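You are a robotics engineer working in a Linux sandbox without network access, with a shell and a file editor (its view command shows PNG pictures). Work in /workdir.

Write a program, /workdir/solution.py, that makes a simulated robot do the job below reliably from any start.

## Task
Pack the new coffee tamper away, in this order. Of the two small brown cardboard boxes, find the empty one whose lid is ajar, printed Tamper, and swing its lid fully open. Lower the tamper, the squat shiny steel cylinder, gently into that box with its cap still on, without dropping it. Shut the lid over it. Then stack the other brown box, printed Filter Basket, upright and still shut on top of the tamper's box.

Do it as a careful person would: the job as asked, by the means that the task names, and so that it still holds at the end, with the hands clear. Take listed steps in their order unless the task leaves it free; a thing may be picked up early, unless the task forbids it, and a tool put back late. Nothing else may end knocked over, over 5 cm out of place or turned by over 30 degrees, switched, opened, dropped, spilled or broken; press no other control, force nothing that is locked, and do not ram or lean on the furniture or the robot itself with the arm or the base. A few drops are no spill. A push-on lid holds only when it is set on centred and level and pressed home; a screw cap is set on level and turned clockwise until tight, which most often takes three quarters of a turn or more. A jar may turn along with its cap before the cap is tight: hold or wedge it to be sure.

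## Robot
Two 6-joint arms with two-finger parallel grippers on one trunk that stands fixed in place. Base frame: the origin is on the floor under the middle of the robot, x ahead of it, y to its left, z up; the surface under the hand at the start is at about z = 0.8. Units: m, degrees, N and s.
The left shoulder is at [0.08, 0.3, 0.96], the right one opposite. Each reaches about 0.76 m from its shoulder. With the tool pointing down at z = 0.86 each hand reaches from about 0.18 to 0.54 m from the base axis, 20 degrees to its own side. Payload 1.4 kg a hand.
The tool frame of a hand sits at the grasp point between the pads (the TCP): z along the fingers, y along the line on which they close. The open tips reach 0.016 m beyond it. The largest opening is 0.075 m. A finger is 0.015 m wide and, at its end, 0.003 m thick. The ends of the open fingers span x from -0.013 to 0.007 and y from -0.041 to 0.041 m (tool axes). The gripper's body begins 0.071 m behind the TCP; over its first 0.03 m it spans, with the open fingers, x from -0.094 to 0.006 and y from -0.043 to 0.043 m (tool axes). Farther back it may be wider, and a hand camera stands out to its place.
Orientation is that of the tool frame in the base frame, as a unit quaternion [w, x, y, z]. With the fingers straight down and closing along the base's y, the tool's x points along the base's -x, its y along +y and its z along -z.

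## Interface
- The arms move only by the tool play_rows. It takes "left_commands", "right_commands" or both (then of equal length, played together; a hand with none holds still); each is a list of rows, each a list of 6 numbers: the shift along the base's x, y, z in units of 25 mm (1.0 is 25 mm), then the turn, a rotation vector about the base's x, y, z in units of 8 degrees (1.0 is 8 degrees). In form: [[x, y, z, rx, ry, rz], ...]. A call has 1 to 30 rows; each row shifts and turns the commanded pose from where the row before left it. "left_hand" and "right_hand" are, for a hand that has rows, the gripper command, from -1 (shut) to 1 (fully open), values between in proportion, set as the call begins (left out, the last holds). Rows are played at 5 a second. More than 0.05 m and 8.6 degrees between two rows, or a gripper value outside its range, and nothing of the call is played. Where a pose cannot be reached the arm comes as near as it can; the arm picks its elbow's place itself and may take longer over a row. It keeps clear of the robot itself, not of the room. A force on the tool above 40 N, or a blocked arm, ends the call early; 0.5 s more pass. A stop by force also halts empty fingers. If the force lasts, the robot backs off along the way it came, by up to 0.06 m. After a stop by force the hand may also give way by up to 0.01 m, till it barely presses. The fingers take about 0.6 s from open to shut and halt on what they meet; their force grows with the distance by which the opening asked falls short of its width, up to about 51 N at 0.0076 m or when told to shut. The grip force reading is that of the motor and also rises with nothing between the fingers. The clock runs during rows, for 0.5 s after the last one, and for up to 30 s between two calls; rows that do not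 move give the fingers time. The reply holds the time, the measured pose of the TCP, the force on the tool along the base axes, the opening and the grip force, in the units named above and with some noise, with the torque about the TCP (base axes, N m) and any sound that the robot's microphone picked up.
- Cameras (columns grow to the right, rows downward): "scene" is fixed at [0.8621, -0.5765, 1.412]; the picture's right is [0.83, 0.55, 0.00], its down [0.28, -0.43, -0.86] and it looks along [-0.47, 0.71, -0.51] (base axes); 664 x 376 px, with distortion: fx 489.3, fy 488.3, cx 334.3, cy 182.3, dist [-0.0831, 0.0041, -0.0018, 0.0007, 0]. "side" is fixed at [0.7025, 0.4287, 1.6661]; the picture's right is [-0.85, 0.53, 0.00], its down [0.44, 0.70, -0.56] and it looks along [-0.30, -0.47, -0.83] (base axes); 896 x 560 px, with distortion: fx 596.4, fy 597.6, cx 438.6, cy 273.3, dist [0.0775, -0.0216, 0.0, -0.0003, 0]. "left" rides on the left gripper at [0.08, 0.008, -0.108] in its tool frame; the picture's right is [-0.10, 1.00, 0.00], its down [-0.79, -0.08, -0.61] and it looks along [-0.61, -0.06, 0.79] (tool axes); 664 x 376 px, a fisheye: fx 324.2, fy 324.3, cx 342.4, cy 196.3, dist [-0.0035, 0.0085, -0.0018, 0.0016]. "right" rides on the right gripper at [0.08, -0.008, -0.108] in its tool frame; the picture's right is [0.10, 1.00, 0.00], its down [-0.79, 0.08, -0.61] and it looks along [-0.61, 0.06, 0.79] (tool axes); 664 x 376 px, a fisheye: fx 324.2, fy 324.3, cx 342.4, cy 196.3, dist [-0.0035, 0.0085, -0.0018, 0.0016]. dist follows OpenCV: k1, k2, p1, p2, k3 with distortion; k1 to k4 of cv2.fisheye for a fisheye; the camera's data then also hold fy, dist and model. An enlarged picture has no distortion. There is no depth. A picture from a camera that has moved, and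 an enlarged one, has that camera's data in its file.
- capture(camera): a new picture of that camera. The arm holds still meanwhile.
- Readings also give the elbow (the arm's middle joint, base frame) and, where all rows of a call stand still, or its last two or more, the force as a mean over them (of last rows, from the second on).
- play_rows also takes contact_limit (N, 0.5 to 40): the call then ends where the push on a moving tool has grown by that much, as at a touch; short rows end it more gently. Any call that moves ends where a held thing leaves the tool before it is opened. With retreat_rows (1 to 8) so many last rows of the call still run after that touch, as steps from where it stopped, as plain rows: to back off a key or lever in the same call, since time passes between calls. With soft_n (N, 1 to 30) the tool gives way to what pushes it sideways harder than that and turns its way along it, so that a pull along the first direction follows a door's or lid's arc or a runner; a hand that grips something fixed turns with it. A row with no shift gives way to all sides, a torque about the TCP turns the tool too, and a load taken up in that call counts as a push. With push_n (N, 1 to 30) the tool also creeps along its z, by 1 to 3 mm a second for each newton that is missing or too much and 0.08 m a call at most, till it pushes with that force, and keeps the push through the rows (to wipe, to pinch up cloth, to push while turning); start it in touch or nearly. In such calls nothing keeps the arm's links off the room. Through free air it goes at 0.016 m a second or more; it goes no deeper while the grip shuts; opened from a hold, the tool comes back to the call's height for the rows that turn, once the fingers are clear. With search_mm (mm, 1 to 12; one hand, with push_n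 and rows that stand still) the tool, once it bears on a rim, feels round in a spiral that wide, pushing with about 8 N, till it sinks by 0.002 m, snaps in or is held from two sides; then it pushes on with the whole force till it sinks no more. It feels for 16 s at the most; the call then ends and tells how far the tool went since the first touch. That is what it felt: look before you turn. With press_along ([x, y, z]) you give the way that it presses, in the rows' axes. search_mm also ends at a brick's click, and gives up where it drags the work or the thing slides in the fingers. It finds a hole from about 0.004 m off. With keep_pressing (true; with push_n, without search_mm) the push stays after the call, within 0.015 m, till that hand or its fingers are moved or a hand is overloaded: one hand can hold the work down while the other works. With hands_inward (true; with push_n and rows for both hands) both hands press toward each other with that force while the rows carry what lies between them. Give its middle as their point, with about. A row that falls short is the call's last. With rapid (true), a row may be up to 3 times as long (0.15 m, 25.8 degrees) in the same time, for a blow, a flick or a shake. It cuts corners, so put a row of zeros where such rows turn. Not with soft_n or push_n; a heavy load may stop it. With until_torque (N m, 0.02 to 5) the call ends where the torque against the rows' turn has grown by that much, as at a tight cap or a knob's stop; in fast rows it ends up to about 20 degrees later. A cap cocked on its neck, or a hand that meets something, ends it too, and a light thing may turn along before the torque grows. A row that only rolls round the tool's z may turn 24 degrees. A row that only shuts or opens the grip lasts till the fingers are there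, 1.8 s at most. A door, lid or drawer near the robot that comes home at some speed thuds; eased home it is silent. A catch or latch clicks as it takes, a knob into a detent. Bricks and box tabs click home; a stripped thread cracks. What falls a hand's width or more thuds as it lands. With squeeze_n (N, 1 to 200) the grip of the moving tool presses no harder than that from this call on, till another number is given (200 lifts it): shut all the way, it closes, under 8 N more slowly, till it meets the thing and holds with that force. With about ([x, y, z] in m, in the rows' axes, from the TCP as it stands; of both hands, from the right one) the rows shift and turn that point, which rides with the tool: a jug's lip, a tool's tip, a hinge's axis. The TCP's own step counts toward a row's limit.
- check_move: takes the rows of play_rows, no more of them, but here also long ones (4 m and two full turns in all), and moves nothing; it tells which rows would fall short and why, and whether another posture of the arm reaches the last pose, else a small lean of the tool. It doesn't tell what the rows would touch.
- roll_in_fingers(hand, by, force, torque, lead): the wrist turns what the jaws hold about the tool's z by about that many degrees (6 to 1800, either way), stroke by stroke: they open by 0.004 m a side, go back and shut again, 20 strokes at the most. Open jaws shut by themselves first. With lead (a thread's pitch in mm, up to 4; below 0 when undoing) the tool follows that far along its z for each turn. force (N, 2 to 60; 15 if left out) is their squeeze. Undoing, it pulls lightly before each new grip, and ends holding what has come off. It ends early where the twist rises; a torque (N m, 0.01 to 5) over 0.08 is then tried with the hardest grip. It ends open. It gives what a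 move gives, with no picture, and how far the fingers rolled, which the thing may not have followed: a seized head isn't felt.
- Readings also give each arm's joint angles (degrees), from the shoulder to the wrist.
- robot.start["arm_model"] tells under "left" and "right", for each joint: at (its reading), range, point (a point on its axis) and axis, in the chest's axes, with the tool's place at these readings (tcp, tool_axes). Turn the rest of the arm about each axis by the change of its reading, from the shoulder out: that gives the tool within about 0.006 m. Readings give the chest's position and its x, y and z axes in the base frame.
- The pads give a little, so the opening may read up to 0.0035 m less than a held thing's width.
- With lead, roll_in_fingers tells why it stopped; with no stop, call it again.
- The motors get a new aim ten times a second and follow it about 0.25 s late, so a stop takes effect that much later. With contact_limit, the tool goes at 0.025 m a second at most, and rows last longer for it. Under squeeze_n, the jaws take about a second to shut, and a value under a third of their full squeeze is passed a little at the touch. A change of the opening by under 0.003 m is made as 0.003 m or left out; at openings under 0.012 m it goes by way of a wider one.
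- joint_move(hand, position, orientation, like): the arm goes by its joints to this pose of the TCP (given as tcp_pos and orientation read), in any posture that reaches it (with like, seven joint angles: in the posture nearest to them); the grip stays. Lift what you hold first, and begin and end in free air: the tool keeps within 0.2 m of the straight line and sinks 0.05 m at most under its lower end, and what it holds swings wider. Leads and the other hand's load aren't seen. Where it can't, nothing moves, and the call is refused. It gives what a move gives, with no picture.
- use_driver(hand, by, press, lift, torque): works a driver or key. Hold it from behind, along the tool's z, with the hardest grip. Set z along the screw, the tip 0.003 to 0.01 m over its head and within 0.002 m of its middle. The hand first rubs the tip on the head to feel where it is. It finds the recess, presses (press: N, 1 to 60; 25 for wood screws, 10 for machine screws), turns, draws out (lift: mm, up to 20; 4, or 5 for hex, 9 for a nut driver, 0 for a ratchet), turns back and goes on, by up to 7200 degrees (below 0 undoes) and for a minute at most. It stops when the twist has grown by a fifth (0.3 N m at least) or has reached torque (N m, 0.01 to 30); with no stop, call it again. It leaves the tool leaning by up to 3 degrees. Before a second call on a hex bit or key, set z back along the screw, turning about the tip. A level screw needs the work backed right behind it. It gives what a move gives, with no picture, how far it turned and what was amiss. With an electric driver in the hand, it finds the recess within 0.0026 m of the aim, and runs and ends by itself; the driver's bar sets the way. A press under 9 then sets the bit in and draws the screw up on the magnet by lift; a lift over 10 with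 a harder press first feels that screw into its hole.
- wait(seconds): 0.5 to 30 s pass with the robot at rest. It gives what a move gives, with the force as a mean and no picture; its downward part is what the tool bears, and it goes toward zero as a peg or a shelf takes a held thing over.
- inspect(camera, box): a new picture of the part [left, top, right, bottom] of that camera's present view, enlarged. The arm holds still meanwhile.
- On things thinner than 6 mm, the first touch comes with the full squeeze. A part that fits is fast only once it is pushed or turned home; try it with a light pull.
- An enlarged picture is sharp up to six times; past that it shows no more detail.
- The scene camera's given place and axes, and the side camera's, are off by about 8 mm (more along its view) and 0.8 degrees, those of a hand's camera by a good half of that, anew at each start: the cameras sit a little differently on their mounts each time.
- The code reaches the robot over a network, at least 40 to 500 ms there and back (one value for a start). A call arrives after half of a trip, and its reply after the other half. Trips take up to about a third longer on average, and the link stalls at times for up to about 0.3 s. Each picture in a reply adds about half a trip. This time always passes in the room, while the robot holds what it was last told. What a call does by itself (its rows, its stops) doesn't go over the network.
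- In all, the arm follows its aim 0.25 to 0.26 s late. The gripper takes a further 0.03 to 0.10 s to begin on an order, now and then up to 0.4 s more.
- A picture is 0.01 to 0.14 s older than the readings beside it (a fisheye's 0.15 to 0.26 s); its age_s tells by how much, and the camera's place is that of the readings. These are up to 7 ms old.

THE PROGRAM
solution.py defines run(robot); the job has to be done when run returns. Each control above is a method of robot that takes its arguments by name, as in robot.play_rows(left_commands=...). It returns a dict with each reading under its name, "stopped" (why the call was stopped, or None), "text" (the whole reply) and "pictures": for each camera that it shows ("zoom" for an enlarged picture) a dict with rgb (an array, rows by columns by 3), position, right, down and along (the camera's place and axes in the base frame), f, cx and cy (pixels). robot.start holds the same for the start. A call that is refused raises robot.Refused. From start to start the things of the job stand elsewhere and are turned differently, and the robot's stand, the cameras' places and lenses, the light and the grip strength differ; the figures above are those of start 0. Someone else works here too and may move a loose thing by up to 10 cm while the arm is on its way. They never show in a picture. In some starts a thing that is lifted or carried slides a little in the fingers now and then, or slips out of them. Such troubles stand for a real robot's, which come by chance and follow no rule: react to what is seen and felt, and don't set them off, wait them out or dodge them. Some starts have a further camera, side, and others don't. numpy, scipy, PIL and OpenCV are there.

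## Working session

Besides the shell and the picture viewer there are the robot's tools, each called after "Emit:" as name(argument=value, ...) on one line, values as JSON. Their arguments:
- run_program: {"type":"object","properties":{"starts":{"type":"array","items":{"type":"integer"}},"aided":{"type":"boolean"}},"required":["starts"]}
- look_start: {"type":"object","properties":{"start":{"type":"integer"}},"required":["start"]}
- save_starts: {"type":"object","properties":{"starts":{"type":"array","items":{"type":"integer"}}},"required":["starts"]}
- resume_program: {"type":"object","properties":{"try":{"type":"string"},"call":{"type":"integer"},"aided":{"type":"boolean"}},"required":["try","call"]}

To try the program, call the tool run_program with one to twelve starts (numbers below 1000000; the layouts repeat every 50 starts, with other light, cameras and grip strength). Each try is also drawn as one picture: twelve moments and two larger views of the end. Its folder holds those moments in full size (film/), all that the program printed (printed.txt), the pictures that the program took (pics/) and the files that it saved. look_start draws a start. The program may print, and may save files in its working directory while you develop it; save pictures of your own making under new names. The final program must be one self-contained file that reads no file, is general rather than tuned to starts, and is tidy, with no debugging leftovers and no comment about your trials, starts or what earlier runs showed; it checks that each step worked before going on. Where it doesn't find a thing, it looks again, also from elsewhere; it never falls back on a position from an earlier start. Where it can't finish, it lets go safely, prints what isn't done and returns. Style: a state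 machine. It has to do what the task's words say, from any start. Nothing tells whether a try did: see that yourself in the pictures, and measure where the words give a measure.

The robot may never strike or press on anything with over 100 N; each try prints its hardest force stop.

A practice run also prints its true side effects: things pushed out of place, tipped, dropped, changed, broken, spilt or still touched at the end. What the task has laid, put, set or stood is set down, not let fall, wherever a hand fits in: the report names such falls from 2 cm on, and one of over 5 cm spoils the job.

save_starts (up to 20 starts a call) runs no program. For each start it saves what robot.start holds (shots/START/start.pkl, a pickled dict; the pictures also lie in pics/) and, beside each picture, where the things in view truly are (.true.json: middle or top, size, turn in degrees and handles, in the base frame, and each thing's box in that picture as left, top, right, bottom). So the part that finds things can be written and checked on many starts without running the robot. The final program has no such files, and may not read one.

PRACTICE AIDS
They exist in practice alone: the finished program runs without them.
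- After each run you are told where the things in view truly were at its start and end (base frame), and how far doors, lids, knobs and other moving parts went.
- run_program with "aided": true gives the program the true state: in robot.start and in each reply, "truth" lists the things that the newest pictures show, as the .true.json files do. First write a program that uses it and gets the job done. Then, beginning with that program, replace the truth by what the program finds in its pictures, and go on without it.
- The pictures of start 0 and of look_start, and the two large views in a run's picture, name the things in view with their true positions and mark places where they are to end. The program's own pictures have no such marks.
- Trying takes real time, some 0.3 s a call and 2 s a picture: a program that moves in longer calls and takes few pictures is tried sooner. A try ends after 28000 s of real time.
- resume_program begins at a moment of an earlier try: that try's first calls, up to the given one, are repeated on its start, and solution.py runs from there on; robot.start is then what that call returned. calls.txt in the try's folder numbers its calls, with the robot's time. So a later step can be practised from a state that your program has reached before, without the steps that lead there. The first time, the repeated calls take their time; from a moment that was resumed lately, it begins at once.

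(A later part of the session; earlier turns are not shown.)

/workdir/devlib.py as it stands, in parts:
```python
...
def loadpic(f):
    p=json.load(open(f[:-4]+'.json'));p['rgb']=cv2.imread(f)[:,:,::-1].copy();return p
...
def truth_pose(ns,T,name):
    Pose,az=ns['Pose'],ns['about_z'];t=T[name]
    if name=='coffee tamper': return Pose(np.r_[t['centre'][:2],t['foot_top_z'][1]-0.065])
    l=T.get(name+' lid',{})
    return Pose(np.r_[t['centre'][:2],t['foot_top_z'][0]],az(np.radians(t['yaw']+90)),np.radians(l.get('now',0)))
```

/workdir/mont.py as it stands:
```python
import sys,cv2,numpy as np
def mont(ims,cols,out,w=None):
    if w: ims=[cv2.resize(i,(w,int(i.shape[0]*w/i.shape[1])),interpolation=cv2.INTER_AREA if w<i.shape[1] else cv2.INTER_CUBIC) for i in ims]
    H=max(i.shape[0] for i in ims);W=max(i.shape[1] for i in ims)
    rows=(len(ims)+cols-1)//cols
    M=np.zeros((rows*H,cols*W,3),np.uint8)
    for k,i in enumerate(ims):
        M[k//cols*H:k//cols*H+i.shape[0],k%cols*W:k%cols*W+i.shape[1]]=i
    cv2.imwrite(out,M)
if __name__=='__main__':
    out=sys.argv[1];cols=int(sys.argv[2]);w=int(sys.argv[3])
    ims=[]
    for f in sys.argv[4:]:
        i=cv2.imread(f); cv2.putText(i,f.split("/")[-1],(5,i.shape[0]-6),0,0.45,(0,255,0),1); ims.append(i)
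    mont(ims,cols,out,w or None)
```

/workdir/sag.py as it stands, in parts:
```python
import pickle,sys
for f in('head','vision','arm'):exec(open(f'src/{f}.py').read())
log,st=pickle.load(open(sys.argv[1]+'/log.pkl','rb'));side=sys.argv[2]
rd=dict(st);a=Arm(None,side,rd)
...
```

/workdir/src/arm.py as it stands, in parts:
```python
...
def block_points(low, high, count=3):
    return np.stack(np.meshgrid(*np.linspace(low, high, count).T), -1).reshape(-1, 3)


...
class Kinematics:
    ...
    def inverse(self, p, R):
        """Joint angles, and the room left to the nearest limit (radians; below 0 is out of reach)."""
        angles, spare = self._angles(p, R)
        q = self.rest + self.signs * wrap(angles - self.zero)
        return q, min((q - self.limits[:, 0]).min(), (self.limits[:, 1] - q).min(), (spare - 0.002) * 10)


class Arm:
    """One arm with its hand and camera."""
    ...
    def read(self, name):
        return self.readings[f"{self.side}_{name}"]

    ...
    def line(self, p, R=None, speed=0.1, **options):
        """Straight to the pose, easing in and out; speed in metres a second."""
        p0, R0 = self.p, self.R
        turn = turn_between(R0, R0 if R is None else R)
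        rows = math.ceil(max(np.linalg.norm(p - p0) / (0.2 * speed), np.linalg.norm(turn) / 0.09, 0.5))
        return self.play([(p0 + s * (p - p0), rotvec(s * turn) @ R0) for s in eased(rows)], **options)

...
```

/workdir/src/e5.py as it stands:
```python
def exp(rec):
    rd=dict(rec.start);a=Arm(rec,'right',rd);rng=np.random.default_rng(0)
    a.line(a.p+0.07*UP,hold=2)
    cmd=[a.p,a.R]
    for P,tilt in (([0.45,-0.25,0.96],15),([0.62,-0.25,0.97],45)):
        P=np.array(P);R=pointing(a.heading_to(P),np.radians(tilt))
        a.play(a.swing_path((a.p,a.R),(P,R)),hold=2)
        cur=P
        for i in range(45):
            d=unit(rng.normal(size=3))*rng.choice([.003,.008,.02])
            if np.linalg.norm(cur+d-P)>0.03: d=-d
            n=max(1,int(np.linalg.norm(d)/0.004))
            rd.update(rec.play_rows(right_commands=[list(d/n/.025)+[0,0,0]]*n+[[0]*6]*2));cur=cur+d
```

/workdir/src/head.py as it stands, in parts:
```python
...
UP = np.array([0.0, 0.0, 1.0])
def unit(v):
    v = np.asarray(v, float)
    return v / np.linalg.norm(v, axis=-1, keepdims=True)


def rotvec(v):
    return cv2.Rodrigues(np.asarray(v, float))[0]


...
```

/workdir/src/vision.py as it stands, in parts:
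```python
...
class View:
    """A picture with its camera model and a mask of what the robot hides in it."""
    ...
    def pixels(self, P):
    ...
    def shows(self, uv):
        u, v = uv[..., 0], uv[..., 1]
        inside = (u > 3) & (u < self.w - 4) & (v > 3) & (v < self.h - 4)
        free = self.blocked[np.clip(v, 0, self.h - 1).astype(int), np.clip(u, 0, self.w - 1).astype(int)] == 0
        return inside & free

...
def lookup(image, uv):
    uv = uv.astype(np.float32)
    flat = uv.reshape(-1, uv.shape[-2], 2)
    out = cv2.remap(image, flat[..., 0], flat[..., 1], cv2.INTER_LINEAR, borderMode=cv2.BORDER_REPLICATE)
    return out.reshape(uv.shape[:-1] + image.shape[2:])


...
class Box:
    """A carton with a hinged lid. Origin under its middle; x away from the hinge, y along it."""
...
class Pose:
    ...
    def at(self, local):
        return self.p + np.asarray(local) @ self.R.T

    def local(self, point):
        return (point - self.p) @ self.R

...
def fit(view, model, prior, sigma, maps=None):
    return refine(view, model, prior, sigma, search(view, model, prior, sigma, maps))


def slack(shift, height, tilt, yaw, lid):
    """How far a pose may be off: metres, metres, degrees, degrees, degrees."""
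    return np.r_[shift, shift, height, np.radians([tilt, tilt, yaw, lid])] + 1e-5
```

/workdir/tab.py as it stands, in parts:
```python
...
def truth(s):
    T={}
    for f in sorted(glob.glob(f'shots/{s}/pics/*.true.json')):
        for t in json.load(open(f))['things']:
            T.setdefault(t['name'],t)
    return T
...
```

Emit:
run_program(starts=[3,104], aided=true)

```text
start 3: the program ran to its end; ended at 153 s after 93 calls; force stops 0; side effects: none; picture: runs/011_start3/film.png
truly, at the start (base frame, m): tamper box lid middle [0.419, -0.153, 0.894], turned to 44.3 degrees (shut 0.0, open 150.0); coffee tamper middle [0.701, -0.092, 0.845], turned -70.0 degrees; tamper box middle [0.424, -0.152, 0.834], turned -76.0 degrees; basket box middle [0.722, 0.17, 0.832], turned 170.0 degrees; espresso cup middle [0.575, 0.36, 0.828], turned 180.0 degrees; espresso cup middle [0.59, 0.45, 0.828], turned 110.0 degrees; tamping mat middle [0.61, -0.48, 0.803], turned -86.0 degrees; milk pitcher middle [0.701, 0.335, 0.847], turned 60.0 degrees; basket box lid middle [0.721, 0.166, 0.864], turned to -0.0 degrees (shut 0.0, open 150.0); tamper cap middle [0.701, -0.092, 0.818], turned -70.0 degrees; bubble wrap middle [0.694, -0.069, 0.803], its own corners [[0.645, 0.028, 0.809], [0.647, -0.167, 0.809], [0.753, -0.17, 0.803], [0.745, 0.029, 0.803]], 100% lying open; brew lever middle [0.647, 0.57, 1.048], turned to -0.0 degrees (shut 0.0, open 62.0)
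truly, at the end (base frame, m): tamper box lid middle [0.419, -0.153, 0.894], turned to 44.3 degrees (shut 0.0, open 150.0); coffee tamper middle [0.701, -0.092, 0.845], turned -70.0 degrees; tamper box middle [0.424, -0.152, 0.834], turned -76.0 degrees; basket box middle [0.722, 0.17, 0.832], turned 170.0 degrees; espresso cup middle [0.575, 0.36, 0.828], turned 180.0 degrees; tamper cap middle [0.701, -0.092, 0.818], turned -70.0 degrees; espresso cup middle [0.59, 0.45, 0.828], turned 110.0 degrees; bubble wrap middle [0.694, -0.069, 0.803], its own corners [[0.645, 0.028, 0.809], [0.647, -0.167, 0.809], [0.753, -0.17, 0.803], [0.745, 0.029, 0.803]], 100% lying open; tamping mat middle [0.61, -0.48, 0.803], turned -86.0 degrees; latte cup middle [0.806, -0.079, 0.839], turned -90.0 degrees; milk pitcher middle [0.701, 0.335, 0.847], turned 60.0 degrees; marker pen middle [0.909, -0.304, 0.805], turned 121.0 degrees; basket box lid middle [0.721, 0.166, 0.864], turned to -0.0 degrees (shut 0.0, open 150.0); teaspoon middle [0.765, -0.51, 0.807], turned -10.0 degrees; marker cap middle [0.952, -0.278, 0.805], turned 121.0 degrees; brew lever middle [0.647, 0.57, 1.048], turned to -0.0 degrees (shut 0.0, open 62.0)
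truly, parts that move: tamper box lid turns from 0 (shut) to 150 (open) degrees: 44.3 at the start, 44.3 to 44.3 on the way, 44.3 at the end; basket box lid turns from 0 (shut) to 150 (open) degrees: -0 at the start, -0 to -0 on the way, -0 at the end; brew lever turns from 0 (shut) to 62 (open) degrees: -0 at the start, -0 to -0 on the way, -0 at the end

start 104: the program ran to its end; ended at 157 s after 93 calls; force stops 0; side effects: none; picture: runs/011_start104/film.png
truly, at the start (base frame, m): tamper box lid middle [0.38, -0.163, 0.894], turned to 44.3 degrees (shut 0.0, open 150.0); coffee tamper middle [0.701, -0.042, 0.845], turned -70.0 degrees; tamper box middle [0.377, -0.159, 0.834], turned 39.0 degrees; basket box middle [0.5, 0.165, 0.832], turned 15.0 degrees; basket box lid middle [0.499, 0.169, 0.864], turned to -0.0 degrees (shut 0.0, open 150.0); espresso cup middle [0.575, 0.41, 0.828], turned 180.0 degrees; tamping mat middle [0.61, -0.43, 0.803], turned -86.0 degrees; espresso cup middle [0.59, 0.5, 0.828], turned 110.0 degrees; milk pitcher middle [0.701, 0.385, 0.847], turned 60.0 degrees; tamper cap middle [0.701, -0.042, 0.818], turned -70.0 degrees; bubble wrap middle [0.694, -0.019, 0.803], its own corners [[0.645, 0.078, 0.809], [0.647, -0.117, 0.809], [0.753, -0.12, 0.803], [0.745, 0.079, 0.803]], 100% lying open; teaspoon middle [0.765, -0.46, 0.807], turned -10.0 degrees; brew lever middle [0.647, 0.62, 1.048], turned to -0.0 degrees (shut 0.0, open 62.0); kitchen scale middle [0.63, -0.66, 0.809], turned -90.0 degrees; kitchen scale tare button middle [0.544, -0.715, 0.819], slid to -0.0 (shut 0.0, open 0.002)
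truly, at the end (base frame, m): tamper box lid middle [0.38, -0.163, 0.894], turned to 44.3 degrees (shut 0.0, open 150.0); coffee tamper middle [0.701, -0.042, 0.845], turned -70.0 degrees; tamper box middle [0.377, -0.159, 0.834], turned 39.0 degrees; basket box middle [0.5, 0.165, 0.832], turned 15.0 degrees; basket box lid middle [0.499, 0.169, 0.864], turned to -0.0 degrees (shut 0.0, open 150.0); espresso cup middle [0.575, 0.41, 0.828], turned 180.0 degrees; tamping mat middle [0.61, -0.43, 0.803], turned -86.0 degrees; espresso cup middle [0.59, 0.5, 0.828], turned 110.0 degrees; tamper cap middle [0.701, -0.042, 0.818], turned -70.0 degrees; bubble wrap middle [0.694, -0.019, 0.803], its own corners [[0.645, 0.078, 0.809], [0.647, -0.117, 0.809], [0.753, -0.12, 0.803], [0.745, 0.079, 0.803]], 100% lying open; teaspoon middle [0.765, -0.46, 0.807], turned -10.0 degrees; milk pitcher middle [0.701, 0.385, 0.847], turned 60.0 degrees; latte cup middle [0.806, -0.029, 0.839], turned -90.0 degrees; marker pen middle [0.909, -0.254, 0.805], turned 121.0 degrees; sugar bowl middle [0.79, -0.545, 0.82], turned -90.0 degrees; marker cap middle [0.952, -0.228, 0.805], turned 121.0 degrees
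truly, parts that move: tamper box lid turns from 0 (shut) to 150 (open) degrees: 44.3 at the start, 44.3 to 44.3 on the way, 44.3 at the end; basket box lid turns from 0 (shut) to 150 (open) degrees: -0 at the start, -0 to -0 on the way, -0 at the end; brew lever turns from 0 (shut) to 62 (open) degrees: -0 at the start, -0 to -0 on the way, -0 at the end; kitchen scale tare button slides from 0 (shut) to 2 (open) mm: -0 at the start, -0 to -0 on the way, -0 at the end
```

```bash
cd /workdir; python3 -c "import matplotlib" ; cat > fric.py <<'E'
import pickle,sys
for f in('head','vision','arm'):exec(open(f'src/{f}.py').read())
ims=[]
for run in sys.argv[2:]:
    log,st=pickle.load(open(run+'/log.pkl','rb'));side=sys.argv[1]
    rd=dict(st);a=Arm(None,side,rd)
    p,R=a.p,a.R;D=[];q0=a.kin.inverse(p,R)[0];c0=q0
    for i,(name,k,s,pics) in enumerate(log):
        if name!='play_rows' or side+'_commands' not in k: continue
        for r in k[side+'_commands']:
            r=np.array(r);p=p+r[:3]*.025;R=rotvec(np.radians(r[3:]*8))@R
        rd.update(s)
        qc=a.kin.inverse(p,R)[0];q=a.kin.inverse(a.p,a.R)[0]
        D.append((q-q0,qc-q));q0=q
    D=np.degrees(np.array(D))
    for j in range(6):
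        im=np.full((220,220,3),255,np.uint8);cv2.line(im,(110,0),(110,220),(200,200,200));cv2.line(im,(0,110),(220,110),(200,200,200))
        for n,(x,y) in enumerate(D[:,:,j]): cv2.circle(im,(int(110+np.clip(x*50,-105,105)),int(110-y*60)),2,(255,0,0) if n<47 else (0,0,255),-1)
        cv2.putText(im,'j%d'%(j+1),(3,14),0,.5,(0,0,0));ims.append(im)
from mont import mont
mont(ims,6,'v/m.png')
E
python3 fric.py right runs/011_start3 runs/011_start104
```

```text
Traceback (most recent call last):
  File "<string>", line 1, in <module>
    import matplotlib
ModuleNotFoundError: No module named 'matplotlib'
```

View /workdir/v/m.png

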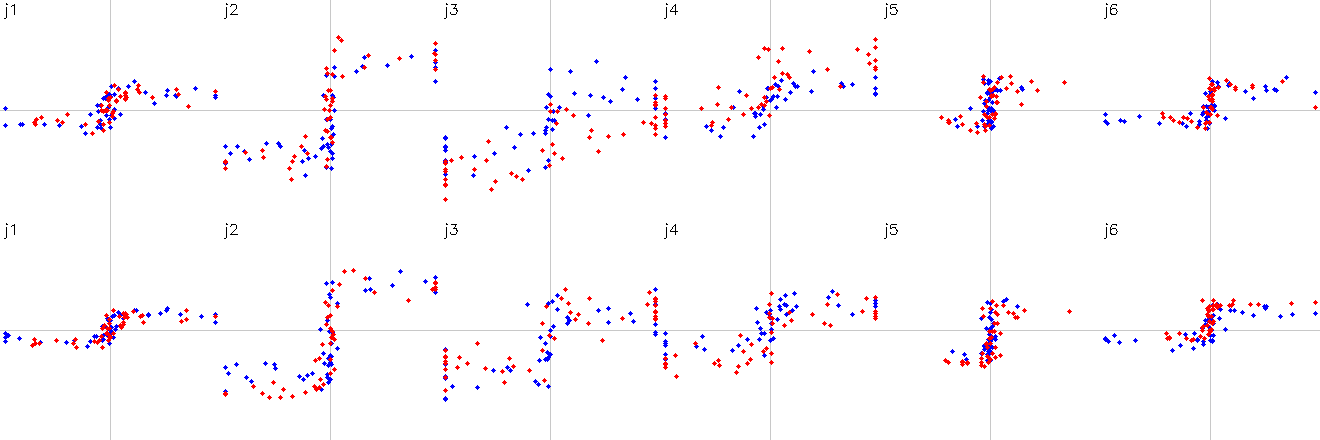

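```bash
cd /workdir; ls shots/1/pics; python3 - <<'E'
import pickle,cv2,numpy as np
from mont import mont
ims=[]
for s in (1,2,5,11,13,19,23,34,42,45,47,56):
    st=pickle.load(open(f'shots/{s}/start.pkl','rb'));im=st['pictures']['scene']['rgb'][:,:,::-1].copy();cv2.putText(im,str(s),(5,25),0,.8,(0,255,0),2);ims.append(im)
mont(ims,3,'v/m.png',480)
E
```

```text
000_left.json
000_left.png
000_left.true.json
000_right.json
000_right.png
000_right.true.json
000_scene.json
000_scene.png
000_scene.true.json
000_side.json
000_side.png
000_side.true.json
```

View /workdir/v/m.png

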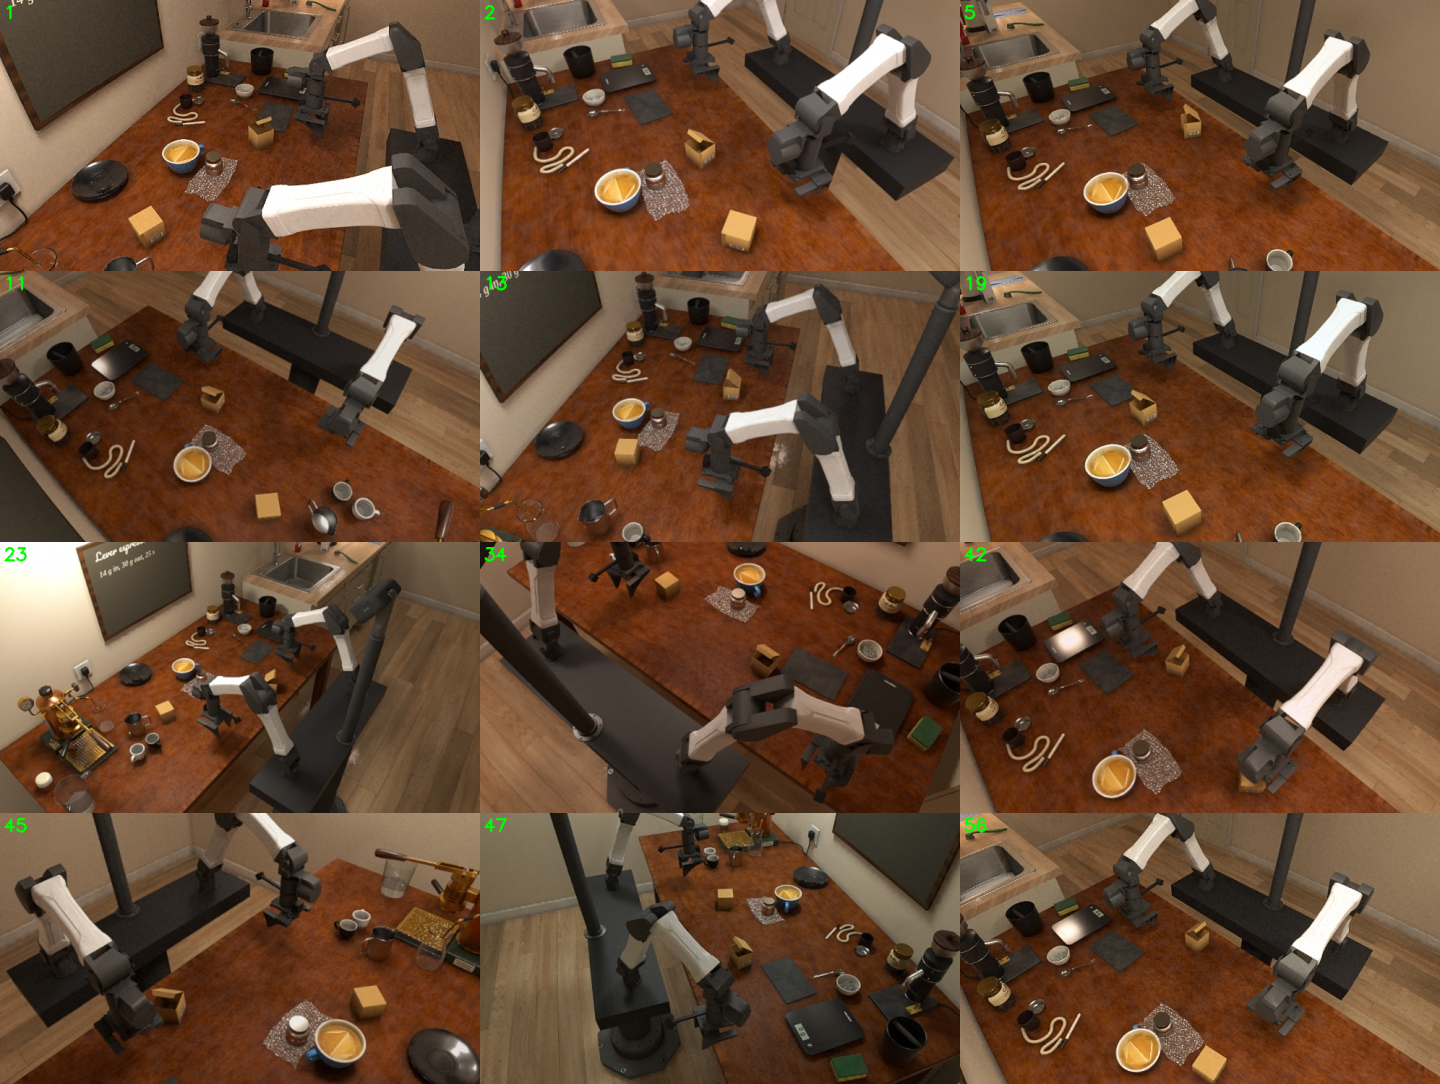

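```bash
cd /workdir; cat > col.py <<'E'
import pickle,sys,glob
from devlib import *;from tab import truth
for f in('head','vision','arm'):exec(open(f'src/{f}.py').read())
TB,BB=Box(.066,.068,.068),Box(.068,.068,.064,True)
def chroma(rgb):
    im=cv2.GaussianBlur(rgb.astype(np.float32),(0,0),1.0);r,g,b=im[...,0]+3,im[...,1]+3,im[...,2]+3
    return np.dstack([np.log(.4*r+.5*g+.1*b),np.log(g/r),np.log(b/g)])
G=np.stack(np.meshgrid(np.arange(.28,.8,.005),np.arange(-.3,.35,.005),[0.8]),-1).reshape(-1,3)
plots=[np.full((420,420,3),255,np.uint8) for _ in range(3)];ref=[]
def put(c,col):
    for x in c:
        cv2.circle(plots[0],(int(120+x[1]*300),int(260-x[2]*160)),0,col)
        cv2.circle(plots[1],(int(120+x[1]*300),int(240-x[0]*110)),0,col)
rng=np.random.default_rng(0)
for s in range(0,60):
    st=pickle.load(open(f'shots/{s}/start.pkl','rb'));T=truth(s)
    for cam in('scene','side'):
        v=View(st['pictures'][cam]);c=chroma(v.rgb)
        uv=v.pixels(G);uv=uv[v.shows(uv)];t=lookup(c,uv[None])[0]
        k=t[:,1]<np.percentile(t[:,1],50);m=np.median(t[k],0);ref.append(m)
        put((t-m)[rng.choice(len(t),300)],(0,0,200))
        b=fit(v,BB,truth_pose(globals(),T,'basket box'),slack(.012,.004,1,3,0))
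        if b.support>0.6:
            P=block_points([-.026,-.026,.065],[.026,.026,.065],4);put(lookup(c,v.pixels(b.at(P))[None])[0]-m,(0,160,0))
            for n in ([1,0,0],[0,1,0],[-1,0,0],[0,-1,0]):
                n=np.array(n)
                if unit(b.local(v.p))@n>0.25:
                    P=np.array([n*.034+np.cross(n,UP)*x+z*UP for x in(-.022,0,.022) for z in (.015,.03,.05)]);put(lookup(c,v.pixels(b.at(P))[None])[0]-m,(255,0,0))
ref=np.array(ref);print(ref.mean(0),ref.std(0),ref.min(0),ref.max(0))
for im in plots[:2]:
    for x in np.arange(-.2,1,.2):cv2.line(im,(int(120+x*300),0),(int(120+x*300),420),(200,200,200))
for y in np.arange(-1,2,.5):cv2.line(plots[0],(0,int(260-y*160)),(420,int(260-y*160)),(200,200,200));cv2.line(plots[1],(0,int(240-y*110)),(420,int(240-y*110)),(200,200,200))
mont(plots[:2],2,'v/m.png',560)
E
python3 col.py
```

```text
[ 4.2384615 -0.6864987 -0.8131301] [0.10824948 0.03852402 0.08259238] [ 3.9987571  -0.78304684 -0.96400154] [ 4.63793    -0.5890852  -0.62673056]
```

View /workdir/v/m.png

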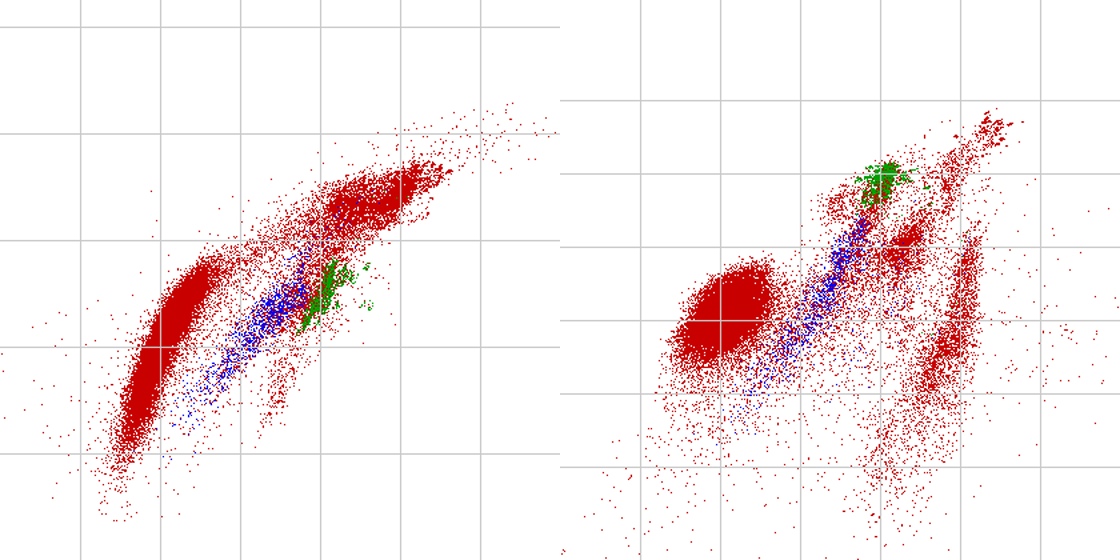

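```bash
cd /workdir; cat > col2.py <<'E'
import pickle,sys,glob
from devlib import *;from tab import truth
for f in('head','vision','arm'):exec(open(f'src/{f}.py').read())
G=np.stack(np.meshgrid(np.arange(.25,.85,.005),np.arange(-.4,.45,.005),[0.8]),-1).reshape(-1,3)
def surfaces(v):
    im=cv2.GaussianBlur(v.rgb.astype(np.float32),(0,0),1.3)+3
    hue=im[...,1:]/im[...,:1]
    uv=v.pixels(G);t=lookup(hue,uv[v.shows(uv)][None])[0]
    wood=np.median(t[t[:,0]<np.percentile(t[:,0],50)],0)
    g,b=((hue/wood-1)*(0.5,0.22)).transpose(2,0,1)
    return (abs(g-.43*b)<.045)&(b<.18),(g-.43*b>.05)&(g-.7*b>.045)&(b<.4)
ims=[]
pics=[pickle.load(open(f'shots/{s}/start.pkl','rb'))['pictures'][c] for s,c in((1,'scene'),(11,'scene'),(23,'scene'),(34,'scene'),(47,'scene'),(0,'scene'),(3,'side'),(7,'side'),(4,'left'))]
pics+=[loadpic(f) for f in sorted(glob.glob('runs/009*/pics/*right.png'))[1:4:2]]+[loadpic(sorted(glob.glob('runs/010*/pics/*left.png'))[2])]
for p in pics:
    v=View(p);bare,card=surfaces(v);im=v.rgb[:,:,::-1].copy();im[bare]=im[bare]*.3+np.array([120,30,0]);im[card]=im[card]*.4+np.array([0,150,0]);ims.append(im)
mont(ims,3,'v/m.png',480)
E
python3 col2.py
```

```text
(no output)
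```

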